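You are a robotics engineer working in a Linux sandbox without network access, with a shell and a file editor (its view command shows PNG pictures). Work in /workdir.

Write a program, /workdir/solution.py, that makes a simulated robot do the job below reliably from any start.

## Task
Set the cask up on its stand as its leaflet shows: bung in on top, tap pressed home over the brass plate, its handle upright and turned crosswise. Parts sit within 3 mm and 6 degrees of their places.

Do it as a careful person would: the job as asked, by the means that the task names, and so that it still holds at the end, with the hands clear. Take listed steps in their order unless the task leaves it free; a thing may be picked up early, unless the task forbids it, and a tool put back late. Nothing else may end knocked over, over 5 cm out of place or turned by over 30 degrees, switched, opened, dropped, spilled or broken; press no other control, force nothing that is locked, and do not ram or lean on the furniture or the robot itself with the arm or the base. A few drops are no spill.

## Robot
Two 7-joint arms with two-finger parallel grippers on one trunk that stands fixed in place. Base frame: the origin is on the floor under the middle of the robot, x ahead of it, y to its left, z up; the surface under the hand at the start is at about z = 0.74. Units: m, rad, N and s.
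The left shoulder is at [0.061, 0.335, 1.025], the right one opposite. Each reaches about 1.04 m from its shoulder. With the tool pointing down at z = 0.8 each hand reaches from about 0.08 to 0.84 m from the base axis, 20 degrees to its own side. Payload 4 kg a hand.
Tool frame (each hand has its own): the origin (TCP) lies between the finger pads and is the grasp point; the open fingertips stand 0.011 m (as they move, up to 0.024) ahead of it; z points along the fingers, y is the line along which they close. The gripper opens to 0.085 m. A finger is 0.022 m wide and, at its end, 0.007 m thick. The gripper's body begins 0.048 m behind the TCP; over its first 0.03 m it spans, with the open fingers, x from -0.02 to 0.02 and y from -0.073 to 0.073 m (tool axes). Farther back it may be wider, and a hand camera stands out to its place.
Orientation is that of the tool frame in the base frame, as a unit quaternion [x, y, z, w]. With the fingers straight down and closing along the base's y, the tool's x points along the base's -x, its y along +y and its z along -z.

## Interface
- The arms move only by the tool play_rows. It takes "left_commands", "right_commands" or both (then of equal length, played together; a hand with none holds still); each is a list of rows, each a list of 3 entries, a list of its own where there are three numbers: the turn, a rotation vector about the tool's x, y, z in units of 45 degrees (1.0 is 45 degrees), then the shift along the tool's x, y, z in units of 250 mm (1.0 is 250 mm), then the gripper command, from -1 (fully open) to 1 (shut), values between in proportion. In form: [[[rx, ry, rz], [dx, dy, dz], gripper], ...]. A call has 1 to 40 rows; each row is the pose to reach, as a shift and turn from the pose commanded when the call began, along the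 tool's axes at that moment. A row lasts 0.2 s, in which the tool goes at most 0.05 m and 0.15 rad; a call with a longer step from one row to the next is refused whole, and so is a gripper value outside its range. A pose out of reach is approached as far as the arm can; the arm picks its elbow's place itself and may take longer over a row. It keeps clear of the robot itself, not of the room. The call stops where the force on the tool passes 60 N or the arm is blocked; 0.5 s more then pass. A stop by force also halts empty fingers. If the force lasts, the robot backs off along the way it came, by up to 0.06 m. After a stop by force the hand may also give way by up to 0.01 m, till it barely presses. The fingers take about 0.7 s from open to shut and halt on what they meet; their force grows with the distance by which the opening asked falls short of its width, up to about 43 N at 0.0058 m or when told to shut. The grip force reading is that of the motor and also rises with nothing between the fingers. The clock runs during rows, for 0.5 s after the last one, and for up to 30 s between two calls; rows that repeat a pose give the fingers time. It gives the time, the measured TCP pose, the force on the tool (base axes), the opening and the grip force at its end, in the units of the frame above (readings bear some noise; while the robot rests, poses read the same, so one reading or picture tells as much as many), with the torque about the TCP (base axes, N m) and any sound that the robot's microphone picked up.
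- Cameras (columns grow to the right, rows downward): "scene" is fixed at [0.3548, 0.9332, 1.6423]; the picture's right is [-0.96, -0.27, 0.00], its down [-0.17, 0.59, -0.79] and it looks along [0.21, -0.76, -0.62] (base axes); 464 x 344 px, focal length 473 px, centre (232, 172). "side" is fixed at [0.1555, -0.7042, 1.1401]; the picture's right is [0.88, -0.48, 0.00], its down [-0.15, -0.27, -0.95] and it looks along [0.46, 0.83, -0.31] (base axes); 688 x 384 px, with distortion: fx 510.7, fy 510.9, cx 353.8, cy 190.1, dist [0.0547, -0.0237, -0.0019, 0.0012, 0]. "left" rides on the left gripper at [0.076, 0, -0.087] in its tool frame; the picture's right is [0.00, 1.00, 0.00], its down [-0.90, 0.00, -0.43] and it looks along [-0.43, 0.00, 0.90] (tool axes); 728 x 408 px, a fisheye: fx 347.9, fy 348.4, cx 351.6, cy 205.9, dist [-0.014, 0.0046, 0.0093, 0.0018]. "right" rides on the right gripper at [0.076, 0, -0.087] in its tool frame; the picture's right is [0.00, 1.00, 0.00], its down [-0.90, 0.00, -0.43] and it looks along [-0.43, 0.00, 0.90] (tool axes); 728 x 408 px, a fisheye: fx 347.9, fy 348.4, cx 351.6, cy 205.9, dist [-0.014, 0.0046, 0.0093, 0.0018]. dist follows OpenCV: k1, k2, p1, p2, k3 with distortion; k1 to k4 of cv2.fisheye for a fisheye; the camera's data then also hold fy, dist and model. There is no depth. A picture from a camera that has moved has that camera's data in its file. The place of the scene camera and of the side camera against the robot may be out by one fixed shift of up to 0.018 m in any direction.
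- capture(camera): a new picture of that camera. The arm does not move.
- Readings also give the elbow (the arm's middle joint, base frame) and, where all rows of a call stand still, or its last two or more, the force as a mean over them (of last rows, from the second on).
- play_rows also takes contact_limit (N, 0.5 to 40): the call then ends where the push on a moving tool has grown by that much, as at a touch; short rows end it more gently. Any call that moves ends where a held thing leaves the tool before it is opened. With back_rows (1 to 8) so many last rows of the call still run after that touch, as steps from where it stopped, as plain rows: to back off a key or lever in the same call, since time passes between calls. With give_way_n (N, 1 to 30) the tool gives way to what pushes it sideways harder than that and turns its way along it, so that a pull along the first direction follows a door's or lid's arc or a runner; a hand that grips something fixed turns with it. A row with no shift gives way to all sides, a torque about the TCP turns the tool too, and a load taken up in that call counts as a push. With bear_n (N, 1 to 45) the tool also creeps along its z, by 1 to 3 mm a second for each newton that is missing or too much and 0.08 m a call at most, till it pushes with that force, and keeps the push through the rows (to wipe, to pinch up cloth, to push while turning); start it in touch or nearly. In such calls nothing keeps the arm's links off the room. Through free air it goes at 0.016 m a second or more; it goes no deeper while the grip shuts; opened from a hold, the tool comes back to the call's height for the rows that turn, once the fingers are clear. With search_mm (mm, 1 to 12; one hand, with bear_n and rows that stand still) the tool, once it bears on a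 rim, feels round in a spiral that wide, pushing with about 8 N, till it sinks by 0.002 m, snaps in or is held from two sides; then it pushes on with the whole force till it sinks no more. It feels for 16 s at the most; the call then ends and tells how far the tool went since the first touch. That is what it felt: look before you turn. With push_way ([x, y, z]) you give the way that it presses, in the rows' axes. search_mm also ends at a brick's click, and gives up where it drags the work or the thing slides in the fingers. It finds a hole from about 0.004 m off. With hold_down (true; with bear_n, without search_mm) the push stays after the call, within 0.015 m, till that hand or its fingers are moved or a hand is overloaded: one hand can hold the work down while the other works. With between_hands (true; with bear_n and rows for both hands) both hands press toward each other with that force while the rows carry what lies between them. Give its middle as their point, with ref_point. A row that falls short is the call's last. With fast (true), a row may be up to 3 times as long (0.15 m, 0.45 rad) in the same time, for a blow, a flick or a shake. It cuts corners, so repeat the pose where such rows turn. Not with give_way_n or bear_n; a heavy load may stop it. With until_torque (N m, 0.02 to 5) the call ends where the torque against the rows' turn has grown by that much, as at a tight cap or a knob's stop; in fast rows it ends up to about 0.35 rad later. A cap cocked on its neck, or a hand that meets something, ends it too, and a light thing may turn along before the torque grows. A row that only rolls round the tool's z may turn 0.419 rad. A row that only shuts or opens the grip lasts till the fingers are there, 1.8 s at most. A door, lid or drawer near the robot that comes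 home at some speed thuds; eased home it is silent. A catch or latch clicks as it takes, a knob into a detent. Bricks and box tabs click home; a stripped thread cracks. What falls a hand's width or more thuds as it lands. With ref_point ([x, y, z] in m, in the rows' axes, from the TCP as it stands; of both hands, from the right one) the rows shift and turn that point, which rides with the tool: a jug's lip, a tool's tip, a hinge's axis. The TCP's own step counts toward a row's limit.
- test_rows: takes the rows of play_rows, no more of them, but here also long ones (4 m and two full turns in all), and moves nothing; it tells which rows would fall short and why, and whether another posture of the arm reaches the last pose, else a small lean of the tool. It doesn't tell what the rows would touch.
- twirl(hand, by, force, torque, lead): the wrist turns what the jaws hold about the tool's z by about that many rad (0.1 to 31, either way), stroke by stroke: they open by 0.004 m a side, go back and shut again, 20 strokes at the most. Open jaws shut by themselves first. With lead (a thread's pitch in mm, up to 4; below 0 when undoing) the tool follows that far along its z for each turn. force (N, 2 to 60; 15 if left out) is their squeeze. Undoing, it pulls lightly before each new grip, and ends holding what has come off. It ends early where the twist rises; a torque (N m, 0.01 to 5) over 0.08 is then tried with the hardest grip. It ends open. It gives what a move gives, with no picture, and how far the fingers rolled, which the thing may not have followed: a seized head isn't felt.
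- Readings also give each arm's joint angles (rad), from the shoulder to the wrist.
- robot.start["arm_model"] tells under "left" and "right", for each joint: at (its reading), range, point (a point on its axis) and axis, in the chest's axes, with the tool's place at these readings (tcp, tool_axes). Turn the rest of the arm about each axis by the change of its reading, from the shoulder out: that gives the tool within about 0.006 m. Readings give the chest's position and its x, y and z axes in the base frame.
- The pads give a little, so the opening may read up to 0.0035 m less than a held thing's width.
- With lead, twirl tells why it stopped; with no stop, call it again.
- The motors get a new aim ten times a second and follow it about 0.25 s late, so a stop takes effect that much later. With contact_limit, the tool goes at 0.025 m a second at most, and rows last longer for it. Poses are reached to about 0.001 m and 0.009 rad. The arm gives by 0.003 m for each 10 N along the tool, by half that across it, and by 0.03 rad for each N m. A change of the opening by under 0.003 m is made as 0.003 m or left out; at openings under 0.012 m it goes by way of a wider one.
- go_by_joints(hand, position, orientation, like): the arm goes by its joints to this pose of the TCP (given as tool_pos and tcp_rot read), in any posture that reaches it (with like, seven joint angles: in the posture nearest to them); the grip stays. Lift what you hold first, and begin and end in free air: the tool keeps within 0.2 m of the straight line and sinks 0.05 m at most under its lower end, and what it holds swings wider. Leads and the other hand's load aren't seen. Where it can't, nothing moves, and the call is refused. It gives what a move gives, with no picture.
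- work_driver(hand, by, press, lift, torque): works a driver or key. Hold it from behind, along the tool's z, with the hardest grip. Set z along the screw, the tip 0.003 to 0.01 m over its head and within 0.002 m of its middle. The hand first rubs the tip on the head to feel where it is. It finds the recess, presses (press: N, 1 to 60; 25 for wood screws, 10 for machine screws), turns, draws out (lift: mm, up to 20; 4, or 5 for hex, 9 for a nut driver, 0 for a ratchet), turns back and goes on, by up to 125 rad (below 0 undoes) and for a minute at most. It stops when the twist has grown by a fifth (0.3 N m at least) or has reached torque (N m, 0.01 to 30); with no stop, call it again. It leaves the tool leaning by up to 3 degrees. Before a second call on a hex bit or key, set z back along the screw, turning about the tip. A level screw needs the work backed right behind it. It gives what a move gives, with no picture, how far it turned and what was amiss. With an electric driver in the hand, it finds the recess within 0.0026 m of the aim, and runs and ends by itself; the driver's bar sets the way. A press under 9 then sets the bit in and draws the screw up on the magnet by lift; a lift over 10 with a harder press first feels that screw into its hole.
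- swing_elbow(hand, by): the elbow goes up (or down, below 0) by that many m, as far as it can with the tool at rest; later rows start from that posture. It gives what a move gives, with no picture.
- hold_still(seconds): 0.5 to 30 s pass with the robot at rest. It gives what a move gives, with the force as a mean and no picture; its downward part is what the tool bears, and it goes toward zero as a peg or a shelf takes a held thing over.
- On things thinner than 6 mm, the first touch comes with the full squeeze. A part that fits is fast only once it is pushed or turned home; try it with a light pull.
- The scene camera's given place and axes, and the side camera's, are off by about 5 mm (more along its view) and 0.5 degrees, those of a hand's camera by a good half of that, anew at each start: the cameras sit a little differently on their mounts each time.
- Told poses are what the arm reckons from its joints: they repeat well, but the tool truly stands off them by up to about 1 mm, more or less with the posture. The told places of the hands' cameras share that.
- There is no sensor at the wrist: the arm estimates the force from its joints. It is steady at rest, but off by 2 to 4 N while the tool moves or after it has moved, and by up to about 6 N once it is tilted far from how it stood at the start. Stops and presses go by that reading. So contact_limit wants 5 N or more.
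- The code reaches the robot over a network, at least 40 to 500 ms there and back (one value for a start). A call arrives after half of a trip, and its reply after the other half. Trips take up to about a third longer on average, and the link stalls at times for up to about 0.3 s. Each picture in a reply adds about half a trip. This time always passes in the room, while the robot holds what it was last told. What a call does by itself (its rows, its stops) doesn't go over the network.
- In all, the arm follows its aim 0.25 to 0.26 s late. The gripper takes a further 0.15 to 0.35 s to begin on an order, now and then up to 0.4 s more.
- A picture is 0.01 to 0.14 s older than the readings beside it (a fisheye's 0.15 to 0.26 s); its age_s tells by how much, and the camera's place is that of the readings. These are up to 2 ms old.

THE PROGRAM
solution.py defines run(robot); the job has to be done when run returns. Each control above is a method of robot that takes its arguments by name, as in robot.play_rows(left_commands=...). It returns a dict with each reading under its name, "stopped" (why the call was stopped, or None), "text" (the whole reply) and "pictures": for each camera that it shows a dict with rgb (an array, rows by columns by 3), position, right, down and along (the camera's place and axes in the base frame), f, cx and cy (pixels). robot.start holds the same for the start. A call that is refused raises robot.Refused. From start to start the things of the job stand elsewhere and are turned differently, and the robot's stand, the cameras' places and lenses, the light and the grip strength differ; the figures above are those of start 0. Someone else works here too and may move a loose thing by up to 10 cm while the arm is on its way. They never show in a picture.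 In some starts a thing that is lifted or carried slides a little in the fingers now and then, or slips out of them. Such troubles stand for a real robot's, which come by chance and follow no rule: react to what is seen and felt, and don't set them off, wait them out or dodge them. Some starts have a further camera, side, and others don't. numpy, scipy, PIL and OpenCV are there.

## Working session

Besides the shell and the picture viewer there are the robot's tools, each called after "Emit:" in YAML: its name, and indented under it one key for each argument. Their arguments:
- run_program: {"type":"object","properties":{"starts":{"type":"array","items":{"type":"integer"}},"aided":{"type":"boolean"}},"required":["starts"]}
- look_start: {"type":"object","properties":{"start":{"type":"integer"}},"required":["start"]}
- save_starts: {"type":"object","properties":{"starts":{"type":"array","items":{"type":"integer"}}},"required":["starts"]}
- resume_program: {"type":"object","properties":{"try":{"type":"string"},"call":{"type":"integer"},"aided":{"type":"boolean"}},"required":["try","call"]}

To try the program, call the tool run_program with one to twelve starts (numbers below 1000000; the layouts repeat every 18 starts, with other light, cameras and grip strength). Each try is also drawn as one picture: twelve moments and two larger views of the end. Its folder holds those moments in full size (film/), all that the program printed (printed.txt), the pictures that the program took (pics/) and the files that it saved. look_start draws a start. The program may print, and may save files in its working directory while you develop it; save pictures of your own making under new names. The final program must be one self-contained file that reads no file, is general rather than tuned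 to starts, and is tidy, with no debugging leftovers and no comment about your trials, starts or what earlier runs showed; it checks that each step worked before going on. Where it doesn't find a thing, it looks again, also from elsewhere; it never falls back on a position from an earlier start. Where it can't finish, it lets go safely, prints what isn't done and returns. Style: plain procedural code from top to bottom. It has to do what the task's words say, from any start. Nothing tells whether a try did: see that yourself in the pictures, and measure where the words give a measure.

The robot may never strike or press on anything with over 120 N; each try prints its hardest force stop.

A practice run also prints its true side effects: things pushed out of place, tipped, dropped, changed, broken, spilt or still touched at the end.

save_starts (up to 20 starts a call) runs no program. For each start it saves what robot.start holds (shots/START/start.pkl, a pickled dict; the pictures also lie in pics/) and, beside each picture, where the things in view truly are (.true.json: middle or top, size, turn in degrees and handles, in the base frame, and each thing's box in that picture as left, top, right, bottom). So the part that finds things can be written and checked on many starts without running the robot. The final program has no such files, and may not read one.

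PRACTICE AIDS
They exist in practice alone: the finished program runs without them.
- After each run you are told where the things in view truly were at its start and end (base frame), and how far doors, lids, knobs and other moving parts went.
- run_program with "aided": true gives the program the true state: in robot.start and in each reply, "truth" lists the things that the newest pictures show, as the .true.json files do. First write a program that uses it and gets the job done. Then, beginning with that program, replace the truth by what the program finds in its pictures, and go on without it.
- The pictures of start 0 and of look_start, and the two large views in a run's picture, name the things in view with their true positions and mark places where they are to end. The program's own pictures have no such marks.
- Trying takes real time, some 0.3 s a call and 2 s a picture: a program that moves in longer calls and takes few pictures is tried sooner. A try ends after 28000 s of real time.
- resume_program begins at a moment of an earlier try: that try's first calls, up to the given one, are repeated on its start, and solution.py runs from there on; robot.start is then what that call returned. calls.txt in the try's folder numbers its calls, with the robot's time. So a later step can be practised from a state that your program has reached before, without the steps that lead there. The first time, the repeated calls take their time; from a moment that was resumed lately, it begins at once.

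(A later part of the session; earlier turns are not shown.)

```bash
cd /workdir; cat src/i_*.py src/j_*.py src/k_*.py
```

```text
# ---------------------------------------------------------------- fitting a part

# the points round its aim at which a part is tried in its hole, in mm
PROBES = [(0, 0), (0, 0)] + [(r * np.cos(a), r * np.sin(a)) for r, n in ((0.6, 6), (1.2, 6), (1.8, 8))
                             for a in np.arange(n) * 2 * np.pi / n]


def seat(name):
    host, place = STEPS[name]
    return world[host] @ place


def misfit(name):
    """How far a part is from its place, in m and degrees."""
    if name == 'bung':
        cosine = world[name][:3, 2] @ seat(name)[:3, 2]
        return apart(world[name], seat(name))[0], np.degrees(np.arccos(np.clip(cosine, -1, 1)))
    return min((apart(world[name] @ twin, seat(name)) for twin in TWINS[kind(name)]), key=lambda off: off[1])


def is_seated(name):
    """Whether a part sits well within what is allowed; the cask is judged where the other parts join it."""
    off, angle = misfit(name)
    if name == 'cask':
        joints = vec((-0.088, 0, 0), (0, 0, 0.054), (0, 0, 0))
        off = np.linalg.norm(apply(world[name], joints) - apply(seat(name), joints), axis=1).max()
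    ease = min(4, setbacks.count(name))
    return off < 0.002 + 0.00015 * ease and angle < 3.5 + 0.3 * ease


def is_engaged(name):
    """Whether a part sticks in its hole, wholly or in part."""
    axis, depth = ENTRY[kind(name)]
    offset = apply(inverse(seat(name)), world[name][:3, 3])
    return (-0.004 < -offset @ axis < depth - 0.002 and np.linalg.norm(np.cross(offset, axis)) < 0.004
            and world[name][:3, :3] @ axis @ (seat(name)[:3, :3] @ axis) > 0.97)


def check_seat(views, name):
    """Measures a part in its place. Takes its step back if it does not sit right."""
    if name == 'cask':
        confirm(views, name, loose(2, 0.5, 2, 1))
    else:
        world[name] = seat(name)
        along, about = np.abs(ENTRY[kind(name)][0]), np.abs(ENTRY[kind(name)][0]) * (name in ('tap', 'handle'))
        confirm(views, name, np.diag(np.r_[0.0007 + 0.0025 * along, 0.012 + 0.09 * about]))
    if not is_seated(name):
        done.discard(name)
        raise Trouble('the %s does not sit right' % name)


def entering(hand, twin, out, aside=(0, 0)):
    """The tool pose at which the held part is that far out of its place, and aside (mm) of its line."""
    name, grasp, _ = held[hand]
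    axis = ENTRY[kind(name)][0]
    offset = -out * axis + (aside[0] * Y + aside[1] * np.cross(axis, Y)) / 1000
    return seat(name) @ shift(offset) @ twin @ inverse(grasp)


def overlooking(hand, pose):
    """A pose above and beside the given one, from which the fingers do not hide what lies under that."""
    forward = -unit(pose[:3, 0] * (1, 1, 0))
    return shift(0.06 * forward + 0.035 * SIDE[hand] * np.cross(Z, forward) + 0.08 * Z) @ pose


def stand_by(hand):
    """Brings the other hand to where it sees the held part from the side. Returns whether it got there."""
    helper, target = other(hand), world[held[hand][0]][:3, 3]
    across = (wrist_angles(hand, aim[hand])[0] * SIDE[helper] + 45) % 180 - 45
    asked[helper] = 0.02
    for yaw, tilt, away in product((np.clip(across, 5, 95), 50), (30, 20), (0.2, 0.24)):
        pose = turn(Z, yaw * SIDE[helper]) @ turn(X, -tilt * SIDE[helper]) @ DOWN
        sight = unit(vec(-0.25, -0.7 * SIDE[helper], 1))
        pose = placed(pose, target - apply(pose, vec(0.076, 0, -0.087) + away * sight))
        if room_for(helper, pose) > 0.015:
            way = route(helper, aim[helper], pose)
            if reachable(helper, way):
                move(helper, *way)
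                return True
    return False


def side_view(hand, host):
    """A picture by the other hand, its place corrected so that it shows the host where this hand saw it."""
    view, known = look(other(hand)), world[host]
    seen = refit([view], host, loose(2, 2, 0.05, 0.05))
    view['told'] = shift(known[:3, 3] - world[host][:3, 3]) @ view['told']
    world[host] = known
    return [view] if seen else []


def line_up(hand, twin):
    """Brings the held part before its hole and measures both, each from two places."""
    name = held[hand][0]
    host, depth = STEPS[name][0], ENTRY[kind(name)][1]
    travel(hand, overlooking(hand, entering(hand, twin, depth + 0.014)), pace=0.025)
    views = [look(hand)]
    confirm(views, host, loose(3, 1, 1, 2))
    check_grip(hand, views)
    near = entering(hand, twin, depth + 0.014)
    move(hand, placed(near, (*near[:2, 3], aim[hand][2, 3])), near, pace=0.015)
    beside = stand_by(hand)
    views.append(look(hand))
    confirm(views, host, loose(2, 1.5, 1, 1))
    check_grip(hand, views[1:] + (side_view(hand, host) if beside else []))
    if snugness(entering(hand, twin, 0), width(hand) + 0.004, [name]) == np.inf:
        raise Trouble('the %s has slid too far in the fingers' % name)


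def feel_in(hand, twin, probes):
    """Tries the held part in its hole at one point after another. Returns whether it went in."""
    name = held[hand][0]
    axis, depth = ENTRY[kind(name)]
    way = seat(name)[:3, :3] @ axis
    for aside in probes:
        start = entering(hand, twin, depth + 0.003, aside)
        move(hand, start, pace=0.005)
        settle(hand, start, 0.00025)
        if advance(hand, way, depth + 0.009) > 0.003 + depth / 2:
            return True
        move(hand, shift(-0.002 * way) @ start, pace=0.005)
    return False


def back_stop(hand):
    """Sets a hand's open fingers behind the cask's far rim."""
    frame = level(world['cask']) @ shift(0.075, 0, 0)
    asked[hand] = 0.076
    for tilt, lean in ((35, 8), (50, 8), (35, 4), (50, 4), (20, 8), (35, 0)):
        pose = frame @ turn(X, -tilt * SIDE[hand]) @ turn(Y, lean) @ DOWN @ shift(-0.011, 0, -0.014)
        behind = shift(0.012 * frame[:3, 0]) @ pose
        way = route(hand, aim[hand], behind @ shift(0, 0, -0.07)) + [behind]
        if reachable(hand, way + [pose]):
            move(hand, *way[:-1])
            move(hand, behind, shift(0.004 * frame[:3, 0]) @ pose, pace=0.015)
            advance(hand, -frame[:3, 0], 0.0055, 0.002)
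            return
    raise Trouble('the %s hand cannot get behind the cask' % hand)


def press_home(hand, twin):
    """Presses the tap in while the other hand holds the cask against it. Returns whether it snapped."""
    helper, way = other(hand), world['cask'][:3, 0]
    anchor = {h: tool(h)[:3, 3] for h in SIDE}
    home = entering(hand, twin, 0.001)[:3, 3] + seat('cask')[:3, 3] - world['cask'][:3, 3]
    for _ in range(25):
        common = np.clip(0.6 * (home - tool(hand)[:3, 3]) @ way, -0.001, 0.001)
        steps = {}
        for h, inward in ((hand, 0.002), (helper, -0.002)):
            off = anchor[h] - tool(h)[:3, 3]
            steps[h] = [shift(0.6 * (off - (off @ way) * way) + (common + inward) * way) @ aim[h]]
        moving = drive(steps, pace=0.001)
        heard = 'snap' in now['text']
        closed = (tool(hand)[:3, 3] - anchor[hand] - tool(helper)[:3, 3] + anchor[helper]) @ way
        if heard or not moving or -force(hand) @ way > 48 or closed > 0.008:
            break
    drive({h: [tool(h)] for h in SIDE}, pace=0.003)
    return heard


def withdraw(helper):
    """Takes the hand away from behind the cask."""
    move(helper, shift(0.012 * world['cask'][:3, 0]) @ tool(helper), pace=0.006)
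    move(helper, aim[helper] @ shift(0, 0, -0.07))


def insert(hand, twin):
    """Brings the held part into its hole, with the other hand behind the cask if it is the tap."""
    name = held[hand][0]
    lift(hand)
    for probes in (PROBES[:4], PROBES[:8], PROBES[8:14], PROBES[14:]):
        line_up(hand, twin)
        if name == 'tap':
            back_stop(other(hand))
        if feel_in(hand, twin, probes):
            return
        if name == 'tap':
            withdraw(other(hand))
        park(other(hand))
        move(hand, entering(hand, twin, ENTRY[kind(name)][1] + 0.014), pace=0.01)
    raise Trouble('the %s does not go into its hole' % name)


def set_right(hand, twin):
    """Turns a held part that is in its hole already to its place, and feels it home."""
    name = held[hand][0]
    axis = ENTRY[kind(name)][0]
    way = seat(name)[:3, :3] @ axis
    if name == 'tap':
        back_stop(other(hand))
    twist = difference(world[name], seat(name) @ twin)
    turned = nudged(world[name], np.r_[0, 0, 0, (twist[3:] @ way) * way]) @ inverse(held[hand][1])
    drive({hand: [nudged(aim[hand], difference(tool(hand), turned))]}, pace=0.005)
    advance(hand, way, max(0, twist[:3] @ way) + 0.004)


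def fit_part(name):
    """Takes a part and puts it into its place, or sets it right where it is in its hole already."""
    host, engaged = STEPS[name][0], name in ('tap', 'handle') and is_engaged(name)
    goals = [seat(name) @ twin for twin in TWINS[kind(name)]]
    if engaged:
        goals = [min(goals, key=lambda goal: apart(goal, world[name])[1])]
    plan = choose_grasp(name, goals, 90 if kind(name) == 'cradle' else 5)
    if not plan and engaged:
        doubted.update((host, name))
        raise Trouble('there is no way to take the %s' % name)
    if not plan:
        set_aside(name)
        return
    hand, twin = plan[0], inverse(seat(name)) @ plan[4]
    pick(name, *plan[:4])
    (set_right if engaged else insert)(hand, twin)
    if name == 'tap':
        if press_home(hand, twin):
            snapped.add(name)
        withdraw(other(hand))
    park(other(hand))
    drive({hand: [tool(hand)]}, pace=0.003)
    views = [let_go(hand)]
    move(hand, shift(0, 0, 0.03) @ aim[hand], overlooking(hand, shift(0, 0, -0.04) @ aim[hand]), pace=0.025)
    views.append(look(hand))
    for thing in dict.fromkeys(('plinth', host)):
        confirm(views, thing, loose(2, 0.5, 0.1 if thing == 'plinth' else 2, 1))
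    check_seat(views, name)
    if name == 'tap' and name not in snapped and setbacks.count(name) < 3:
        raise Trouble('the tap has not snapped home')
    done.add(name)
    if host == 'cask' and not is_seated(host):
        done.discard(host)


# ---------------------------------------------------------------- carrying the cask

def level(pose):
    """The cask's pose without its roll."""
    return placed(turn(Z, heading(pose)), pose[:3, 3])


def roll(pose):
    return np.degrees(np.arctan2(pose[2, 1], pose[2, 2]))


def cupping(frame, away):
    """The poses of both hands under the cask's flanks, that far from its axis."""
    return {hand: frame @ shift(0, side * away, -0.006) @ turn(X, -37 * side) @ turn(Z, 90 * side) @ DOWN
            for hand, side in SIDE.items()}


def shifted(change, poses):
    return {hand: change @ pose for hand, pose in poses.items()}


def move_both(*stages, pace=0.04):
    """Moves both hands in step. Where the cask slips between them, they press again and go on."""
    for _ in range(5):
        pressing = {hand: aim[hand][:3, 3] - tool(hand)[:3, 3] for hand in SIDE}
        if drive({hand: [stage[hand] for stage in stages] for hand in SIDE}, pace):
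            return
        stopped = now['stopped']
        drive({hand: [shift(pressing[hand]) @ aim[hand]] for hand in SIDE}, 0.005)
        if 'left the tool' not in stopped:
            break
    raise Trouble('the arms were stopped: %s' % stopped)


def squeeze():
    """How hard the hands press toward each other."""
    return (force('left') - force('right')) @ unit(tool('left')[:3, 3] - tool('right')[:3, 3]) / 2


def even_out(frame, tighter=0.0):
    """Corrects both aims till the hands stand evenly about the frame, or closes them in by tighter."""
    across = frame[:3, 1]
    errors = {hand: pose[:3, 3] - tool(hand)[:3, 3] for hand, pose in cupping(frame, 0).items()}
    common = 0 if tighter else (errors['left'] + errors['right']) @ across / 2
    move_both({hand: shift(errors[hand] + (common - side * tighter - errors[hand] @ across) * across) @ aim[hand]
               for hand, side in SIDE.items()}, pace=0.003)


def cupping_frame():
    """The lowest frame in which both hands have room under the cask; None after clearing a part away."""
    spin = np.clip(roll(world['cask']) / 2, -18, 18) if misfit('cask')[0] < 0.015 else 0
    options = []
    for higher, along in product((0, 0.005), (0, 0.004, -0.004)):
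        frame = level(world['cask']) @ turn(X, spin) @ shift(along, 0, higher)
        rooms = [gaps(shift(0, 0, up) @ pose, 0.036, ['cask'])
                 for pose in cupping(frame, 0.081).values() for up in (0, 0.03)]
        for name in STEPS:
            if name not in done and min(room.get(name, 1) for room in rooms) < 0.004:
                set_aside(name)
                return None
        options.append((min(0.002, *[gap for room in rooms for gap in room.values()]) - 0.1 * higher - 0.1 * abs(along), frame))
    return max(options, key=lambda option: option[0])[1]


def cup_cask(frame):
    """Takes the cask between both hands. Returns the frame in which they hold it."""
    asked.update(left=0.036, right=0.036)
    planned = world['cask']
    above = shifted(shift(0, 0, 0.08), cupping(frame, 0.085))
    ways = {hand: route(hand, aim[hand], above[hand]) for hand in SIDE}
    move_both(*[{hand: ways[hand][k] for hand in SIDE} for k in range(3)])
    views = [look(hand) for hand in SIDE]
    confirm(views, 'cask', loose(3, 1, 5, 3))
    for view in views:
        check_neighbours(view, 'cask')
    if apart(level(planned), level(world['cask']))[0] > 0.005:
        raise Trouble('the cask lies a little otherwise than planned')
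    frame, planned = level(world['cask']) @ inverse(level(planned)) @ frame, world['cask']
    move_both(shifted(shift(0, 0, 0.05), cupping(frame, 0.083)), cupping(frame, 0.081), pace=0.02)
    confirm([look(hand) for hand in SIDE], 'cask', loose(1, 0.5, 0.1, 0.3))
    if apart(planned, world['cask'])[0] > 0.004:
        raise Trouble('the cask has moved')
    idle = squeeze()
    move_both(cupping(frame, 0.073), pace=0.003)
    for _ in range(9):
        even_out(frame, 0.003)
        if squeeze() - idle > 14:
            return frame
    doubted.add('cask')
    raise Trouble('the hands did not meet the cask')


def bear(frame, change, pace=0.007):
    """Moves the cask and the frame in which the hands hold it. Returns the new frame and pictures from there."""
    move_both(shifted(change, aim), pace=pace)
    even_out(change @ frame)
    world['cask'] = change @ world['cask']
    views = [look(hand) for hand in SIDE]
    refit(views, 'cask', loose(3, 4, 2, 2))
    if squeeze() < 6:
        doubted.add('cask')
        raise Trouble('the cask has slipped out of the hands')
    return change @ frame, views


def toward_seat(frame, gap):
    """The change that brings the borne cask that high over its place, rolled upright as far as the hands can."""
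    spin = np.clip(roll(frame) - roll(world['cask']), -18, 18) - roll(frame)
    return shift(0, 0, gap) @ level(seat('cask')) @ turn(X, spin) @ inverse(level(world['cask']))


def lay_down():
    """Lowers the cask till the hands no longer bear it, and takes them away."""
    middle = world['cask'][:3, 3]
    floor = seat('cask')[2, 3] if misfit('cask')[0] < 0.05 else ground(middle[None])[0] + RESTS['cask'][0][1]
    borne = force('left')[2] + force('right')[2]
    for _ in np.arange(floor - 0.003, middle[2], 0.002):
        move_both(shifted(shift(0, 0, -0.002), aim), pace=0.002)
        if force('left')[2] + force('right')[2] - borne > 7:
            break
    world['cask'] = placed(world['cask'], (*middle[:2], floor))
    across = unit((tool('left')[:3, 3] - tool('right')[:3, 3]) * (1, 1, 0))
    for away in (0.0005, 0.011):
        move_both({hand: shift(side * away * across) @ tool(hand) for hand, side in SIDE.items()}, pace=0.004)
    move_both({hand: shift(0.004 * side * across + 0.07 * Z) @ aim[hand] for hand, side in SIDE.items()}, pace=0.02)


def carry_cask():
    """Lifts the cask with both hands and lays it into the cradles, bung hole up."""
    frame = cupping_frame()
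    if frame is None:
        return
    gap = 0.036 if misfit('cask')[0] > 0.015 else 0.008
    frame = cup_cask(frame)
    try:
        frame, views = bear(frame, shift(0, 0, seat('cask')[2, 3] + gap - world['cask'][2, 3]))
        for gap in (gap, 0.007, 0.004):
            frame, views = bear(frame, toward_seat(frame, gap), 0.007 if gap > 0.01 else 0.004)
            refit(views, 'plinth', loose(3, 0.5, 0.1, 1))
    finally:
        if squeeze() > 6:
            lay_down()
    views = [look(hand) for hand in SIDE]
    confirm(views, 'cask', loose(2, 1, 4, 1))
    confirm(views, 'plinth', loose(2, 0.5, 0.1, 1))
    if not is_seated('cask'):
        raise Trouble('the cask does not lie right yet')
    done.add('cask')


# ---------------------------------------------------------------- the job

def back_off():
    """Frees both hands from whatever they were doing. A part stays held only where it hangs free."""
    for hand in SIDE:
        if hand in held:
            name, _, span = held[hand]
            jaws(hand, 0)
            if abs(width(hand) - span) > 0.004 or is_engaged(name):
                doubted.add(held.pop(hand)[0])
        if hand not in held and asked[hand] == 0:
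            jaws(hand, min(WIDE, width(hand) + 0.009))
        if tool(hand)[2, 3] < 0.95:
            drive({hand: [tool(hand) @ shift(0, 0, -0.04)]}, pace=0.01)


def find_in_place(views, name):
    """Looks for a part in its place, where it may stand out or be turned. Returns whether it is there."""
    axis = ENTRY.get(kind(name), [Z])[0]
    best = 0, world[name]
    for out, angle in product((0, 0.008), range(0, 180, 20) if name in ('tap', 'handle') else (0,)):
        world[name] = seat(name) @ shift(-out * axis) @ turn(axis, angle)
        best = max(best, (fit(views, {name: loose(2, 3, 4, 6)}, (9, 6, 4, 2, 2))[name], world[name]),
                   key=lambda result: result[0])
    world[name] = best[1]
    return refit(views, name, loose(1, 1, 3, 2), 0.7)


def review(name):
    """Finds a part again whose place is in doubt: in its place, where it was, or elsewhere."""
    if name not in world:
        find(name)
        return
    last = world[name]
    views = look_round(vec(*last[:2, 3], min(last[2, 3], 0.8)), 0.28)
    if name in STEPS and np.linalg.norm(last[:3, 3] - seat(name)[:3, 3]) < 0.08:
        for host in ('plinth', 'cask', 'tap'):
            if host != name and (host == 'plinth' or host in done):
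                refit(views, host, loose(5, 1, 0.1 if host == 'plinth' else 3, 3))
        if find_in_place(views, name):
            if not is_seated(name):
                done.discard(name)
            return
    world[name] = last
    done.discard(name)
    if not refit(views, name, loose(3, 1, 2, 4), 0.72):
        find(name, views, last[:3, 3])


def inspect():
    """Looks at the finished stand from three sides, and takes back the steps whose parts are off."""
    views = look_round(world['cask'][:3, 3] - 0.04 * world['cask'][:3, 0], 0.24)
    confirm(views, 'plinth', loose(2, 0.5, 0.1, 1))
    for name in ('cask', 'tap', 'handle', 'bung'):
        check_seat(views, name)


def next_step():
    """Does what is due. Returns whether the whole job was seen to be done."""
    if 'leaflet' not in world:
        survey()
    for name in STEPS:
        if name in done and name != 'cask':
            world[name] = seat(name)
    for name in sorted(doubted):
        review(name)
        doubted.discard(name)
    for hand in list(held):
        put_away(hand)
    waiting = [name for name in STEPS if name not in done]
    strays = [name for name in waiting[1:] if name != 'cask' and not is_engaged(name)
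              and ground(world[name][None, :3, 3])[0] > TABLE + 0.02]
    if strays:
        set_aside(strays[0])
    elif not waiting:
        inspect()
        return True
    elif waiting[0] == 'cask':
        carry_cask()
    else:
        fit_part(waiting[0])
    return False


def run(interface):
    global robot
    robot = interface
    note(robot.start)
    for hand in SIDE:
        bias[hand], mount[hand], asked[hand] = np.zeros(3), np.eye(4), WIDE
        aim[hand] = tool(hand)
    finished = False
    for _ in range(50):
        try:
            finished = next_step()
        except (Trouble, robot.Refused) as trouble:
            print('Trying again:', trouble)
            setbacks.append(due())
            back_off()
        if finished or setbacks.count(due()) > 9:
            break
    for action, hand in [(put_away, hand) for hand in held] + [(park, hand) for hand in SIDE]:
        try:
            action(hand)
        except (Trouble, robot.Refused) as trouble:
            print(trouble)
            back_off()
    left_over = [name for name in STEPS if name not in done] + ['last check']
    print('The cask is set up.' if finished else 'Not done: ' + ', '.join(left_over))
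```

```bash
cd /workdir; cat src/c_*.py src/d_*.py
```

```text
# ---------------------------------------------------------------- pictures

def make_view(hand, picture, hands):
    """A hand camera's picture with all that is needed to measure in it (hands: told pose and opening)."""
    told = np.eye(4)
    u, _, v = np.linalg.svd(np.stack([picture['right'], picture['down'], picture['along']], 1))
    told[:3, :3], told[:3, 3] = u @ v, picture['position']
    image = cv2.GaussianBlur(np.asarray(picture['rgb'], np.float32), (0, 0), 0.6)
    return {'hand': hand, 'told': told, 'hands': hands, 'image': image,
            'carried': {name: world[name] for name, _, _ in held.values()},
            'focal': vec(picture['f'], picture['fy']), 'centre': vec(picture['cx'], picture['cy']),
            'dist': vec(*picture['dist'])}


def camera(view):
    return shift(bias[view['hand']]) @ view['told'] @ mount[view['hand']]


def project(view, points):
    local = apply(inverse(camera(view)), points)
    across = np.hypot(local[..., 0], local[..., 1]) + 1e-12
    angle = np.arctan2(across, local[..., 2])
    square, k = np.minimum(angle, 1.3) ** 2, view['dist']
    angle = angle * (1 + square * (k[0] + square * (k[1] + square * (k[2] + square * k[3]))))
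    return local[..., :2] * (angle / across)[..., None] * view['focal'] + view['centre']


def in_frame(view, pixels):
    rows, columns = view['image'].shape[:2]
    return ((pixels > 3).all(-1) & (pixels < (columns - 4, rows - 4)).all(-1)
            & (np.linalg.norm((pixels - view['centre']) / view['focal'], axis=-1) < 1.02))


def behind_hand(view, hand, points):
    """Which points that hand hides."""
    pose, opening = view['hands'][hand]
    to_tool = inverse(shift(bias[hand]) @ pose)
    start = apply(to_tool, camera(view)[:3, 3])
    ways = apply(to_tool, points) - start + 1e-9
    boxes = np.delete(hand_boxes(opening), [1, 2, 3] if hand == view['hand'] else [], 0)
    reach = np.sort([(boxes[:, 0] + side * (boxes[:, 1] + 0.0005) - start) / ways[:, None] for side in (1, -1)], 0)
    enter, leave = reach[0].max(2), reach[1].min(2)
    return ((enter < leave) & (enter > 0) & (enter < 0.995)).any(1)


def in_sight(view, points, name=None):
    """Which points are in the picture, hidden neither by a hand nor by another part."""
    eye = camera(view)[:3, 3]
    free = in_frame(view, project(view, points))
    for hand, (pose, _) in view['hands'].items():
        if np.linalg.norm(pose[:3, 3] - eye) < 0.35:
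            free &= ~behind_hand(view, hand, points)
    ways = unit(eye - points)
    for other, pose in {**world, **view['carried']}.items():
        along = np.maximum(0, ((pose[:3, 3] - points) * ways).sum(1))
        near = free & (np.linalg.norm(points + along[:, None] * ways - pose[:3, 3], axis=1) < SIZE[kind(other)] + 0.003)
        if other != name and near.any():
            steps = np.geomspace(0.002, 0.05, 10)
            if SIZE[kind(other)] < 0.1:
                steps = np.maximum(0.002, along[near, None] + np.linspace(-1, 1, 21) * SIZE[kind(other)])
            rays = points[near, None] + ways[near, None] * steps[..., None]
            free[near] = (distance(other, apply(inverse(pose), rays)) > np.minimum(0.001, 0.1 * steps - 0.0008)).all(1)
    return free


def visible_outline(view, name, pose):
    points, tangents = outline(name, apply(inverse(pose), camera(view)[:3, 3]))
    points, tangents = apply(pose, points), tangents @ pose[:3, :3].T
    free = in_sight(view, points, name)
    return points[free], tangents[free]


def normals_at(view, points, tangents):
    pixels = project(view, points)
    along = unit(project(view, points + 0.0002 * tangents) - pixels)
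    return pixels, along[:, ::-1] * (1, -1)


def match_edges(view, points, tangents, span):
    """For each point the offset (px, along its normal) of the best edge within span, and its strength."""
    pixels, normals = normals_at(view, points, tangents)
    offsets = np.arange(-span - 1.5, span + 1.6, 0.5)
    profile = 0
    for aside in (-1.5, 0, 1.5):
        line = (pixels + aside * normals[:, ::-1] * (1, -1))[:, None] + normals[:, None] * offsets[:, None]
        line = line.astype(np.float32)
        profile += cv2.remap(view['image'], line[..., 0], line[..., 1], cv2.INTER_CUBIC,
                             borderMode=cv2.BORDER_REPLICATE) / 3
    slope = np.linalg.norm(profile[:, 2:] - profile[:, :-2], axis=2)
    contrast = slope / (profile[:, 1:-1].mean(2) + 40)
    middle = slope[:, 1:-1]
    peaks = (middle >= slope[:, :-2]) & (middle > slope[:, 2:])
    offsets = offsets[2:-2]
    merit = peaks * np.minimum(contrast[:, 1:-1], 0.25) * np.exp(-0.7 * (offsets / span) ** 2)
    best, row = merit.argmax(1), np.arange(len(points))
    before, at, after = slope[row, best], slope[row, best + 1], slope[row, best + 2]
    fine = np.clip(0.25 * (before - after) / np.minimum(before - 2 * at + after, -1e-6), -0.25, 0.25)
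    strength = np.clip((contrast[row, best + 1] - 0.025) / 0.06, 0, 1) * peaks[row, best]
    return pixels, normals, offsets[best] + fine, strength


def fit(views, freedom, spans=(7, 5, 3, 2, 2), calibrate=None):
    """Moves parts in world till their outlines lie on the pictures' edges.

    freedom gives for each part a matrix whose columns are the twists by which it may be off.
    With calibrate, that hand's camera mount is corrected too. Returns for each part the share
    of its visible outline that lies on an edge.
    """
    names = list(freedom)
    sigma = block_diag(*freedom.values(), loose(4, 4, 0.4, 0.4))
    moved, support = np.zeros(len(sigma)), {}
    if calibrate:
        moved[-6:] = np.linalg.solve(sigma[-6:, -6:], difference(np.eye(4), mount[calibrate]))
    for span in spans:
        rows, misses, weights = [], [], []
        hits = {name: [] for name in names}
        for view in views:
            eye = camera(view)
            for index, name in enumerate(names):
                points, tangents = visible_outline(view, name, world[name])
                if len(points) < 4:
                    continue
                pixels, normals, offset, strength = match_edges(view, points, tangents, span)
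                pull = np.stack([((project(view, points + 1e-5 * a) - pixels) * normals).sum(1) / 1e-5
                                 for a in (X, Y, Z)], 1)
                row = np.zeros((len(points), len(sigma)))
                row[:, 6 * index:6 * index + 6] = np.c_[pull, np.cross(points - world[name][:3, 3], pull)]
                if view['hand'] == calibrate:
                    row[:, -6:] = -np.c_[pull @ eye[:3, :3], np.cross(points - eye[:3, 3], pull) @ eye[:3, :3]]
                rows.append(row @ sigma)
                misses.append(offset)
                weights.append(strength)
                hits[name].append(strength * (np.abs(offset) < 1.5))
        support = {n: np.concatenate(h).sum() / max(20, sum(map(len, h))) if h else 0.0 for n, h in hits.items()}
        if not rows:
            break
        rows, misses, weights = np.vstack(rows), np.concatenate(misses), np.concatenate(weights)
        step = np.zeros(len(sigma))
        for scale in (span, span / 2, span / 3, span / 4):
            weighted = rows.T * weights / (1 + ((misses - rows @ step) / scale) ** 2) ** 2
            step = np.linalg.solve(weighted @ rows + np.eye(len(sigma)), weighted @ misses - moved)
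        moved += step
        step = sigma @ step
        for index, name in enumerate(names):
            world[name] = nudged(world[name], step[6 * index:6 * index + 6])
        if calibrate:
            mount[calibrate] = nudged(mount[calibrate], step[-6:])
    return support


def loose(level, height, tilt, yaw):
    """How far a part may be off: across and up (mm), tilted and turned (degrees)."""
    return np.diag(np.r_[vec(level, level, height) / 1000, np.radians([tilt, tilt, yaw])])


# ---------------------------------------------------------------- searching

UPRIGHT, ON_BACK, ON_SIDE, UPENDED = np.eye(4), turn(Y, -90), turn(X, 90), turn(X, 180)
# the ways in which a part can lie: orientation, the height of its origin, the span of distinct yaws
RESTS = {
    'board': [(UPRIGHT, 0.005, 20)],
    'leaflet': [(UPRIGHT, 0.0, 50)],
    'plinth': [(UPRIGHT, 0.019, 90)],
    'cask': [(UPRIGHT, 0.0534, 180)],
    'cradle': [(UPRIGHT, 0.031, 180), (ON_SIDE, 0.05, 360), (ON_BACK, 0.006, 360), (UPENDED, 0.031, 180)],
    'tap': [(UPRIGHT, 0.011, 360), (ON_SIDE, 0.011, 360), (ON_BACK, 0.029, 180)],
    'handle': [(UPRIGHT, 0.025, 180), (ON_BACK, 0.006, 360), (ON_SIDE, 0.018, 360), (UPENDED, 0.025, 180)],
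    'bung': [(UPRIGHT, 0.015, 1), (ON_BACK, 0.016, 360), (UPENDED, 0.015, 1)],
}


def ground(points):
    """The height of the table, board or plinth under points."""
    height = np.full(points.shape[:-1], TABLE)
    for name, half in (('board', (0.165, 0.385, 0.005)), ('plinth', (0.105, 0.07, 0.009))):
        if name in world:
            local = apply(inverse(world[name]), points)
            height[(np.abs(local[..., :2]) < half[:2]).all(-1)] += 2 * half[2]
    return height


def prepare(view):
    """Adds to a view what searching needs: edge strength and direction, busy spots, the board's green."""
    if 'green' in view:
        return
    image = cv2.GaussianBlur(view['image'], (0, 0), 0.6)
    dx, dy = (cv2.Sobel(image, -1, *order) / 8 for order in ((1, 0), (0, 1)))
    xx, yy, xy = (dx * dx).sum(2), (dy * dy).sum(2), (dx * dy).sum(2)
    strength = np.clip((np.sqrt(xx + yy) / (image.mean(2) + 40) - 0.012) / 0.04, 0, 1)
    angle = np.arctan2(2 * xy, xx - yy) / 2
    total, cosine, sine = (cv2.blur(strength * part, (61, 61)) for part in (1, np.cos(2 * angle), np.sin(2 * angle)))
    colours = view['image'][::6, ::6].reshape(-1, 3) + 10
    colours = colours[(colours[:, 1] > min(70, colours[:, 1].mean())) & (colours[:, 1] < 262)]
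    warmth = colours[:, 0] / colours[:, 1]
    view.update(strength=strength, angle=angle, busy=total - np.hypot(cosine, sine) > 0.03,
                green=np.median(colours[warmth <= np.percentile(warmth, 15)], 0))


def edge_maps(view, spread):
    """For eight directions, how near each pixel is to an edge that faces that way."""
    if ('edges', spread) not in view:
        disc = cv2.getStructuringElement(cv2.MORPH_ELLIPSE, (2 * spread - 1,) * 2)
        maps = [view['strength'] * np.cos(view['angle'] - k * np.pi / 8) ** 10 for k in range(8)]
        maps = np.stack([cv2.blur(cv2.dilate(one, disc), (3, 3)) for one in maps])
        view['edges', spread] = (100 * (maps - 0.4 * np.roll(maps, 4, 0))).astype(np.int8)
    return view['edges', spread]


def might_be(view, name, points):
    """Whether the picture shows that part's kind of wood at points, judged against the green board."""
    prepare(view)
    column, row = np.clip(project(view, points).round().astype(int), 0, np.array(view['busy'].shape[::-1]) - 1).T
    red, green, _ = np.log((view['image'][row, column] + 10) / view['green']).T
    if kind(name) in ('board', 'leaflet'):
        return np.ones(len(points), bool)
    dark = (red - green > 0.12) & (green < 0.2)
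    wood = dark if kind(name) in ('plinth', 'cradle', 'handle') else (red - green > 0.06) | (green > 0.2)
    return wood & (view['busy'][row, column] | (SIZE[kind(name)] > 0.07))


def score_places(view, name, orientation, places, step):
    """How well the part's outline meets the picture's edges at each of some neighbouring places."""
    middle, eye = places.mean(0), camera(view)[:3, 3]
    pose = placed(orientation, middle)
    points, tangents = outline(name, apply(inverse(pose), eye))
    every = 1 + len(points) // 70
    points, tangents = apply(pose, points[::every]), tangents[::every] @ pose[:3, :3].T
    total = len(points)
    if SIZE[kind(name)] > 0.1:
        free = in_sight(view, points, name)
        points, tangents = points[free], tangents[free]
    if len(points) < 10:
        return 0
    pixels, normals = normals_at(view, points, tangents)
    slopes = np.stack([project(view, points + 0.01 * a) - project(view, points - 0.01 * a) for a in (X, Y, Z)])
    pixels = (pixels + np.tensordot((places - middle) / 0.02, slopes, 1)).round().astype(int)
    spread = int(np.clip(0.55 * step * view['focal'][0] / np.linalg.norm(eye - middle) + 1, 2, 6))
    maps = edge_maps(view, spread)
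    facing = np.round(np.arctan2(normals[:, 1], normals[:, 0]) * 8 / np.pi).astype(int) % 8
    inside = (pixels >= 0).all(-1) & (pixels < maps.shape[:0:-1]).all(-1)
    pixels *= inside[..., None]
    return (maps[facing, pixels[..., 1], pixels[..., 0]] * inside).sum(1, dtype=float) / (100 * max(len(points), total / 2))


def candidates(views, name, rest, low, high):
    """The most promising poses of a part lying in one way within a rectangle, best first."""
    orientation, height, span = rest
    step = float(np.clip(SIZE[kind(name)] / 11, 0.003, 0.008))
    grid = np.stack(np.meshgrid(np.arange(low[0], high[0], step), np.arange(low[1], high[1], step), [0.0]), -1)
    places = grid.reshape(-1, 3)
    small = SIZE[kind(name)] < 0.1
    places[:, 2] = height + (ground(places) if small else TABLE)
    wood = np.array([might_be(view, name, places) for view in views])
    framed = np.array([in_frame(view, project(view, places)) for view in views])
    keep = (wood & framed).sum(0) > 0.4 * framed.sum(0)
    places, wood, seen = places[keep], wood[:, keep], framed[:, keep]
    if small and len(places):
        seen = np.array([in_sight(view, places, name) for view in views])
    keep = (wood & seen).sum(0) > 0.7 * seen.sum(0)
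    places, seen = places[keep], seen[:, keep]
    count = int(np.ceil(np.radians(span) * SIZE[kind(name)] / (2 * step)))
    turns = [turn(Z, span * ((k + 0.5) / count - 0.5)) @ orientation for k in range(count)]
    scores = np.zeros((count, len(places)))
    tiles = np.unique(places[:, :2] // (16 * step), axis=0, return_inverse=True)[1].ravel()
    for tile in np.unique(tiles):
        here = np.flatnonzero(tiles == tile)
        away = vec(*[np.linalg.norm(camera(view)[:3, 3] - places[here[0]]) for view in views])
        best = np.argsort(-seen[:, here].mean(1) / away)[:4]
        for view, visible in zip([views[i] for i in best], seen[best][:, here]):
            if visible.any():
                for k in range(count):
                    scores[k, here] += visible * score_places(view, name, turns[k], places[here], step)
        scores[:, here] /= seen[best][:, here].sum(0) + 0.3
    found = []
    while len(found) < 5 and scores.size and scores.max() > 0.15:
        k, best = np.unravel_index(scores.argmax(), scores.shape)
        found.append((scores[k, best], placed(turns[k], places[best])))
        alike = np.abs(np.arange(count) - k) <= count // 8 + 1
        scores[np.ix_(alike, np.linalg.norm(places - places[best], axis=1) < 0.012)] = 0
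    return found


def overlap(name):
    """How deep a part, as it stands in world, reaches into another."""
    points = apply(world[name], EDGES[kind(name)][:, :3])
    return -min([distance(other, apply(inverse(pose), points)).min()
                 for other, pose in world.items() if other != name] + [0])


def search(views, name, low, high, enough=0.75):
    """Looks for a part within a rectangle of the table. Sets its pose and returns the fit's support, or 0."""
    before = world.pop(name, None)
    best, best_pose = 0.5, None
    for rest in RESTS[kind(name)]:
        found = candidates(views, name, rest, low, high)
        for score, world[name] in found:
            if score > 0.7 * found[0][0]:
                support = fit(views, {name: loose(5, 0.3, 0.3, 8)}, (6, 4, 3, 2))[name]
                if support < enough:
                    support = fit(views, {name: loose(4, 3, 8, 8)}, (4, 3, 2))[name] - 0.03
                if support > best and overlap(name) < 0.004:
                    best, best_pose = support, world[name]
        world.pop(name, None)
        if best > enough:
            break
    if best_pose is not None or before is not None:
        world[name] = before if best_pose is None else best_pose
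    return best if best_pose is not None else 0


def find_roll(views):
    """Rolls the cask's pose till its bung hole lies on the dark spot, or out of sight. Returns whether it shows."""
    spots = vec(*[(x, 0, 0.055) for x in (0, 0.005, -0.005, 0.016, -0.016)], (0, 0.006, 0.0547), (0, -0.006, 0.0547))
    shades = {}
    for angle in range(-180, 180, 3):
        pose = world['cask'] @ turn(X, angle)
        points, seen = apply(pose, spots), []
        for view in views:
            facing = unit(camera(view)[:3, 3] - points[0]) @ pose[:3, 2] > 0.3
            if facing and in_sight(view, points, 'cask').all():
                column, row = project(view, points).round().astype(int).T
                red = view['image'][row, column, 0]
                seen.append(red[[0, 1, 2, 5, 6]].mean() / (red[3:5].min() + 1))
        if seen:
            shades[angle] = np.mean(seen)
    dark = [a for a in shades if shades[a] < min(0.65, min(shades.values()) + 0.08)]
    if dark:
        world['cask'] = world['cask'] @ turn(X, min(dark, key=lambda a: abs(a - np.median(dark))))
    elif all(angle in shades for angle in range(-12, 13, 3)) and min(shades.values()) > 0.8:
        world['cask'] = world['cask'] @ turn(X, np.median(list(shades)) + 180)
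    return bool(dark)


def refit(views, name, freedom, enough=0.55):
    """Corrects a part's pose from pictures. Returns False, changing nothing, if it is not there."""
    before, results = world[name], []
    for spans in ((5, 3, 2, 2), (14, 10, 6, 4, 2, 2)):
        world[name] = before
        support = fit(views, {name: freedom}, spans)[name]
        if name == 'cask' and support > 0.4 and 'bung' not in done and find_roll(views):
            support = fit(views, {name: freedom}, (4, 3, 2, 2))[name]
        results.append((support - 0.02 * len(results), world[name]))
        if support > 0.85:
            break
    support, pose = max(results, key=lambda result: result[0])
    world[name] = pose if support > enough else before
    return support > enough
```

```bash
cd /workdir; cat w/hook.py w/e8.py w/lg.sh w/sum.sh w/sub.py w/state.py w/mk.sh; cat w/tr.py
```

```text
import pickle as _pk, time, traceback
_n=[0]; LOG=open('log.txt','w',buffering=1)
def L(*a): print('%.0f'%now.get('clock',0),*a,file=LOG)
def r1(v,k=1000): return np.round(np.asarray(v)*k,1).tolist()
_look=look
def look(hand):
    v=_look(hand); r=robot.cap; p=r['pictures'][hand]; v['truth']=r.get('truth'); v['n']=_n[0]
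    _pk.dump({'pic':{'rgb':cv2.imencode('.png',p['rgb'])[1]},'view':{k:x for k,x in v.items() if k!='image'},'bias':dict(bias),'truth':r.get('truth'),'world':dict(world),'mount':dict(mount),'held':dict(held),'clock':now['clock']},open('v%03d.pkl'%_n[0],'wb'))
    _n[0]+=1
    return v
def vs_truth(views,name):
    T=[t for v in views for t in v['truth'] or [] if t['name'].split()[-1]==kind(name)]
    if not T: return ''
    t=min(T[::-1],key=lambda t:round(np.linalg.norm(world[name][:3,3]-t['centre']),2))
    return 'err %s tilt %s'%(r1(world[name][:3,3]-t['centre']),t['tilt'])
def ps(T): return '%s %s'%(np.round(T[:3,3]*1000,1).tolist(),np.round(np.degrees(Rotation.from_matrix(T[:3,:3]).as_rotvec()),1).tolist())
def tw(t): return '%s %s'%(r1(t[:3]),r1(t[3:],57.3))
def extra(r): return [l for l in r['text'].split('\n') if not l.startswith(('left_','right_','chest','clock')) and 'joints allow' not in l and l.strip()]
class Spy:
    def __init__(s,r): s.r=r; s.start=r.start; s.Refused=r.Refused; s.last=''; s.calls=0
    def __getattr__(s,n):
        f=getattr(s.r,n)
        def g(**k):
            try: o=f(**k)
            except s.Refused as e: L('REFUSED',n,e); raise
            s.calls+=1
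            if n=='capture': s.cap=o
            if n=='test_rows': s.last=o['text']
            elif n!='capture':
                x=[l[:150] for l in o['text'].split('\n') if l.startswith(('heard','stopped'))]
                if x or o['stopped']: L('    !!',s.calls,x,o['stopped'])
            return o
        return g
def wrap(name,after=None,before=None):
    f=globals()[name]
    def g(*a,**k):
        b=before(*a,**k) if before else None; t=time.time()
        o=f(*a,**k)
        if after: L(after(o,b,time.time()-t,*a,**k))
        return o
    globals()[name]=g
_fit=fit; LAST={}
def fit(*a,**k):
    s=_fit(*a,**k); LAST.update(s); return s
wrap('search',lambda o,b,t,views,name,*a,**k:'  search %s: %.2f (%d views, %.0fs)'%(name,o,len(views),t))
wrap('refit',lambda o,b,t,views,name,*a,**k:'  refit %s v%s %s %.2f d %s %s'%(name,[v['n'] for v in views][-3:],o,LAST.get(name,0),tw(difference(b,world[name])),vs_truth(views,name)),lambda views,name,*a,**k:world[name])
wrap('choose_grasp',lambda o,b,t,name,*a:'plan %s %.0fs '%(name,t)+('none' if not o else '%s open %.0f hold %s pick yaw %.0f %s goal yaw %.0f %s'%(o[0],o[3]*1000,r1(inverse(o[1])[:3,3]),*[x for P in(world[name],o[4]) for y,l in [wrist_angles(o[0],P@inverse(o[1]))] for x in (y,r1(l[:2],57.3))])))
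wrap('check_grip',lambda o,b,t,hand,views:'  grip v%s %.2f %.0fs w %.1f d %s %s'%([v['n'] for v in views],LAST[held[hand][0]],t,1000*width(hand),tw(difference(b,held[hand][1])),vs_truth(views,held[hand][0])),lambda hand,views:held[hand][1])
wrap('advance',lambda o,b,t,hand,way,length,*a:'  advance %s gone %.1f of %.1f lag %s F %s moved %s'%(hand,o*1000,length*1000,r1(aim[hand][:3,3]-tool(hand)[:3,3]),r1(force(hand),1),r1(tool(hand)[:3,3]-b[:3,3])),lambda hand,*a:tool(hand))
wrap('misfit',lambda o,b,t,name:'MISFIT %s %.1f mm %.1f deg %s'%(name,o[0]*1000,o[1],r1(apply(inverse(seat(name)),world[name][:3,3]))))
wrap('reachable',lambda o,b,t,hand,poses:'  reach %s %s'%(hand,o or robot.last[:200]))
VERB=[False]
_drive=drive
def drive(ways,pace=0.04,rest=0):
    o=_drive(ways,pace,rest)
    if len(ways)==2 and pace<0.01: L('    two',*['%s p %s lag %s F %s'%(h[0],r1(tool(h)[:3,3]),r1(aim[h][:3,3]-tool(h)[:3,3]),r1(force(h),1)) for h in SIDE])
    return o
_print=print
def print(*a,**k):
    if 'file' not in k: L('PRINT',*a)
    _print(*a,**k)
_run=run
def run(r):
    t=time.time()
    try: _run(Spy(r))
    except Exception: L(traceback.format_exc()); print('CRASH',traceback.format_exc()[-600:])
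    print('%.0f s robot, %.0f s real, done %s setbacks %s'%(now['clock'],time.time()-t,len(done),setbacks))
def truth_line(v):
    T={}
    for t in v.get('truth') or []: T.setdefault(t['name'].split()[-1][:4],[]).append(t)
    if 'plin' not in T: return ''
    B=T['plin'][0]['centre']
    return 'B %s y%.0f | '%([round(c*1000) for c in B[:2]],T['plin'][0]['yaw'])+' '.join('%s%s y%.0f t%.0f'%(n,[round((c-b)*1000) for c,b in zip(t['centre'],B[:2]+[0])],t['yaw'],t['tilt']) for n in ('cask','tap','hand','bung') for t in T.get(n,[]) if np.linalg.norm(np.subtract(t['centre'],B))<0.17 and t['centre'][2]>0.82)
wrap('check_seat',lambda o,b,t,views,name:'SEATED %s %s'%(name,truth_line(views[-1])))
_ph=press_home
def press_home(hand,twin):
    FS.clear(); o=_ph(hand,twin); L('PRESS snap',o,'forces',FS[-5:]); return o
FS=[]
_note=note
def note(r):
    _note(r)
    if 'left_wrist_force' in r: FS.append((round(r['right_wrist_force'][0]),round(r['left_wrist_force'][0])))
def tr(tag):
    T=robot.capture(camera='right')['truth']
    L(tag,' | '.join('%s %s %.0f %.0f'%(t['name'].split()[-1],[round(c*1000) for c in t['centre']],t['yaw'],t['tilt']) for t in T if t['name'].split()[-1] in('tap','cask','plinth')))
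def capy(hand,d):
    P,A_,tcp=arm_axes(hand,vec(*now[hand+'_joint angles'])); u=np.cross(A_,tcp-P)@d; g=np.cross(A_,(tcp+P[5])/2-P)@(-12*Z)
    return '%s cap %s q %s elbow %s'%(hand,[round((9-np.sign(u[i])*g[i])/abs(u[i])) for i in (4,5)],now[hand+'_joint angles'],now[hand+'_elbow'])
def run(r):
    restore(r)
    drive({h:[tool(h)] for h in SIDE},pace=0.003)
    world['cask']=shift(-0.005,0,0)@world['cask']; world['tap']=seat('tap')@shift(-0.0025,0,0)
    withdraw('left')
    jaws('right',0.031); move('right',shift(0,0,0.015)@tool('right'),pace=0.008); move('right',shift(0,0,0.035)@aim['right'])
    views=[look('right')]; move('right',overlooking('right',aim['right'])); views.append(look('right'))
    confirm(views,'cask',loose(3,0.5,1,1)); confirm(views,'tap',loose(2,2,3,3)); misfit('tap'); tr('released')
    asked['right']=0
    pose=world['tap']@shift(-0.029,0,0); pose=placed(level(world['cask']),pose[:3,3])@turn(X,45)@DOWN@shift(0.011,0,-0.008)
    pre=shift(-0.012,0,0)@pose
    travel('right',pre@shift(0,0,-0.05)); L(capy('right',-X)); brace('right',-45*X); L(capy('right',-X)); L(extra(now))
    move('right',pre,pace=0.015); L(capy('right',-X))
    back_stop('left'); L(capy('left',X)); move('left',shift(0.005,0,0)@aim['left']); p=tool('left'); brace('left',45*X); L(capy('left',X),tw(difference(p,tool('left'))))
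    advance('left',-X,0.006,0.002)
    settle('right',shift(0.008,0,0)@pre)
    advance('right',X,0.012,0.003); tr('touch')
    way=X; anchor={h:tool(h)[:3,3] for h in SIDE}
    for i in range(24):
        common=np.clip(0.6*(anchor['left']-tool('left')[:3,3])@way,-0.001,0.001); steps={}
        for h,inward in(('right',0.002),('left',-0.002)):
            off=anchor[h]-tool(h)[:3,3]
            steps[h]=[shift(0.6*(off-(off@way)*way)+(common+inward)*way)@aim[h]]
        ok=drive(steps,pace=0.001)
        if 'snap' in now['text'] or not ok: break
    L(capy('right',-X)); L(capy('left',X)); tr('pressed')
    drive({h:[tool(h)] for h in SIDE},pace=0.003); tr('relaxed')
    withdraw('left'); move('right',shift(-0.012,0,0)@tool('right'),pace=0.006); tr('end')
#!/bin/bash
# lg.sh RUN from to [pattern to drop]
d=$(ls -d /workdir/runs/$1* | head -1)
awk -v a=$2 -v b=$3 '$1+0>=a && $1+0<=b || $1+0==0' $d/log.txt | grep -v -e "reach .* True" -e "    two" -e "${4:-zzzz}" | sed 's/, / /g; s/ True//; s/-0\.0\b/0/g; s/\b0\.0\b/0/g' | cut -c1-170
#!/bin/bash
# sum.sh RUN : short summary of each start
for d in $(ls -d /workdir/runs/$1* | sort -V); do echo "== $(basename $d)"; grep -h -e PRINT -e PRESS -e '!!' -e Traceback -e REFUSED $d/log.txt | grep -v "heard: snap" | sed 's/, / /g; s/; the commanded.*//' | cut -c1-150; grep SEATED $d/log.txt | tail -1 | sed 's/, / /g'; done
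def sub(p,a,b):
    p='/workdir/'+p; s=open(p).read(); assert s.count(a)==1,(p,s.count(a),a); open(p,'w').write(s.replace(a,b))
def block(p,start,end,new):
    p='/workdir/'+p; s=open(p).read(); a=s.index(start); b=s.index(end,a+1) if end else len(s); open(p,'w').write(s[:a]+new+s[b:])
"""state.py RUN n > snippet that restores the program's state"""
import sys,pickle,glob,numpy as np
d=pickle.load(open(glob.glob('/workdir/runs/%s*/v%03d.pkl'%(sys.argv[1],int(sys.argv[2])))[0],'rb'))
print('''
def restore(r):
    global robot
    robot=Spy(r); now.update(r.start); array=np.array''')
for k in('world','mount','bias'): print('    %s.update({%s})'%(k,', '.join('%r: array(%r)'%(a,b.tolist()) for a,b in d[k].items())))
print("    for h in SIDE: aim[h]=tool(h); asked[h]=width(h)")
#!/bin/bash
cd /workdir; cat src/[a-y]_*.py "$@" > solution.py; python3 -c "import ast;ast.parse(open('solution.py').read())"
"""tr.py RUN from to names..."""
import sys,pickle,glob
d=glob.glob('/workdir/runs/%s*'%sys.argv[1])[0]; last=None
for n in range(int(sys.argv[2]),int(sys.argv[3])+1):
    try: v=pickle.load(open('%s/v%03d.pkl'%(d,n),'rb'))
    except FileNotFoundError: break
    s=' | '.join('%s %s %.0f %.0f'%(t['name'].split()[-1],[round(c*1000) for c in t['centre']],t['yaw'],t['tilt']) for t in v['truth'] or [] if t['name'].split()[-1] in sys.argv[4:])
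    if s!=last and s: print(n,'%.0f'%v['clock'],s); last=s
```

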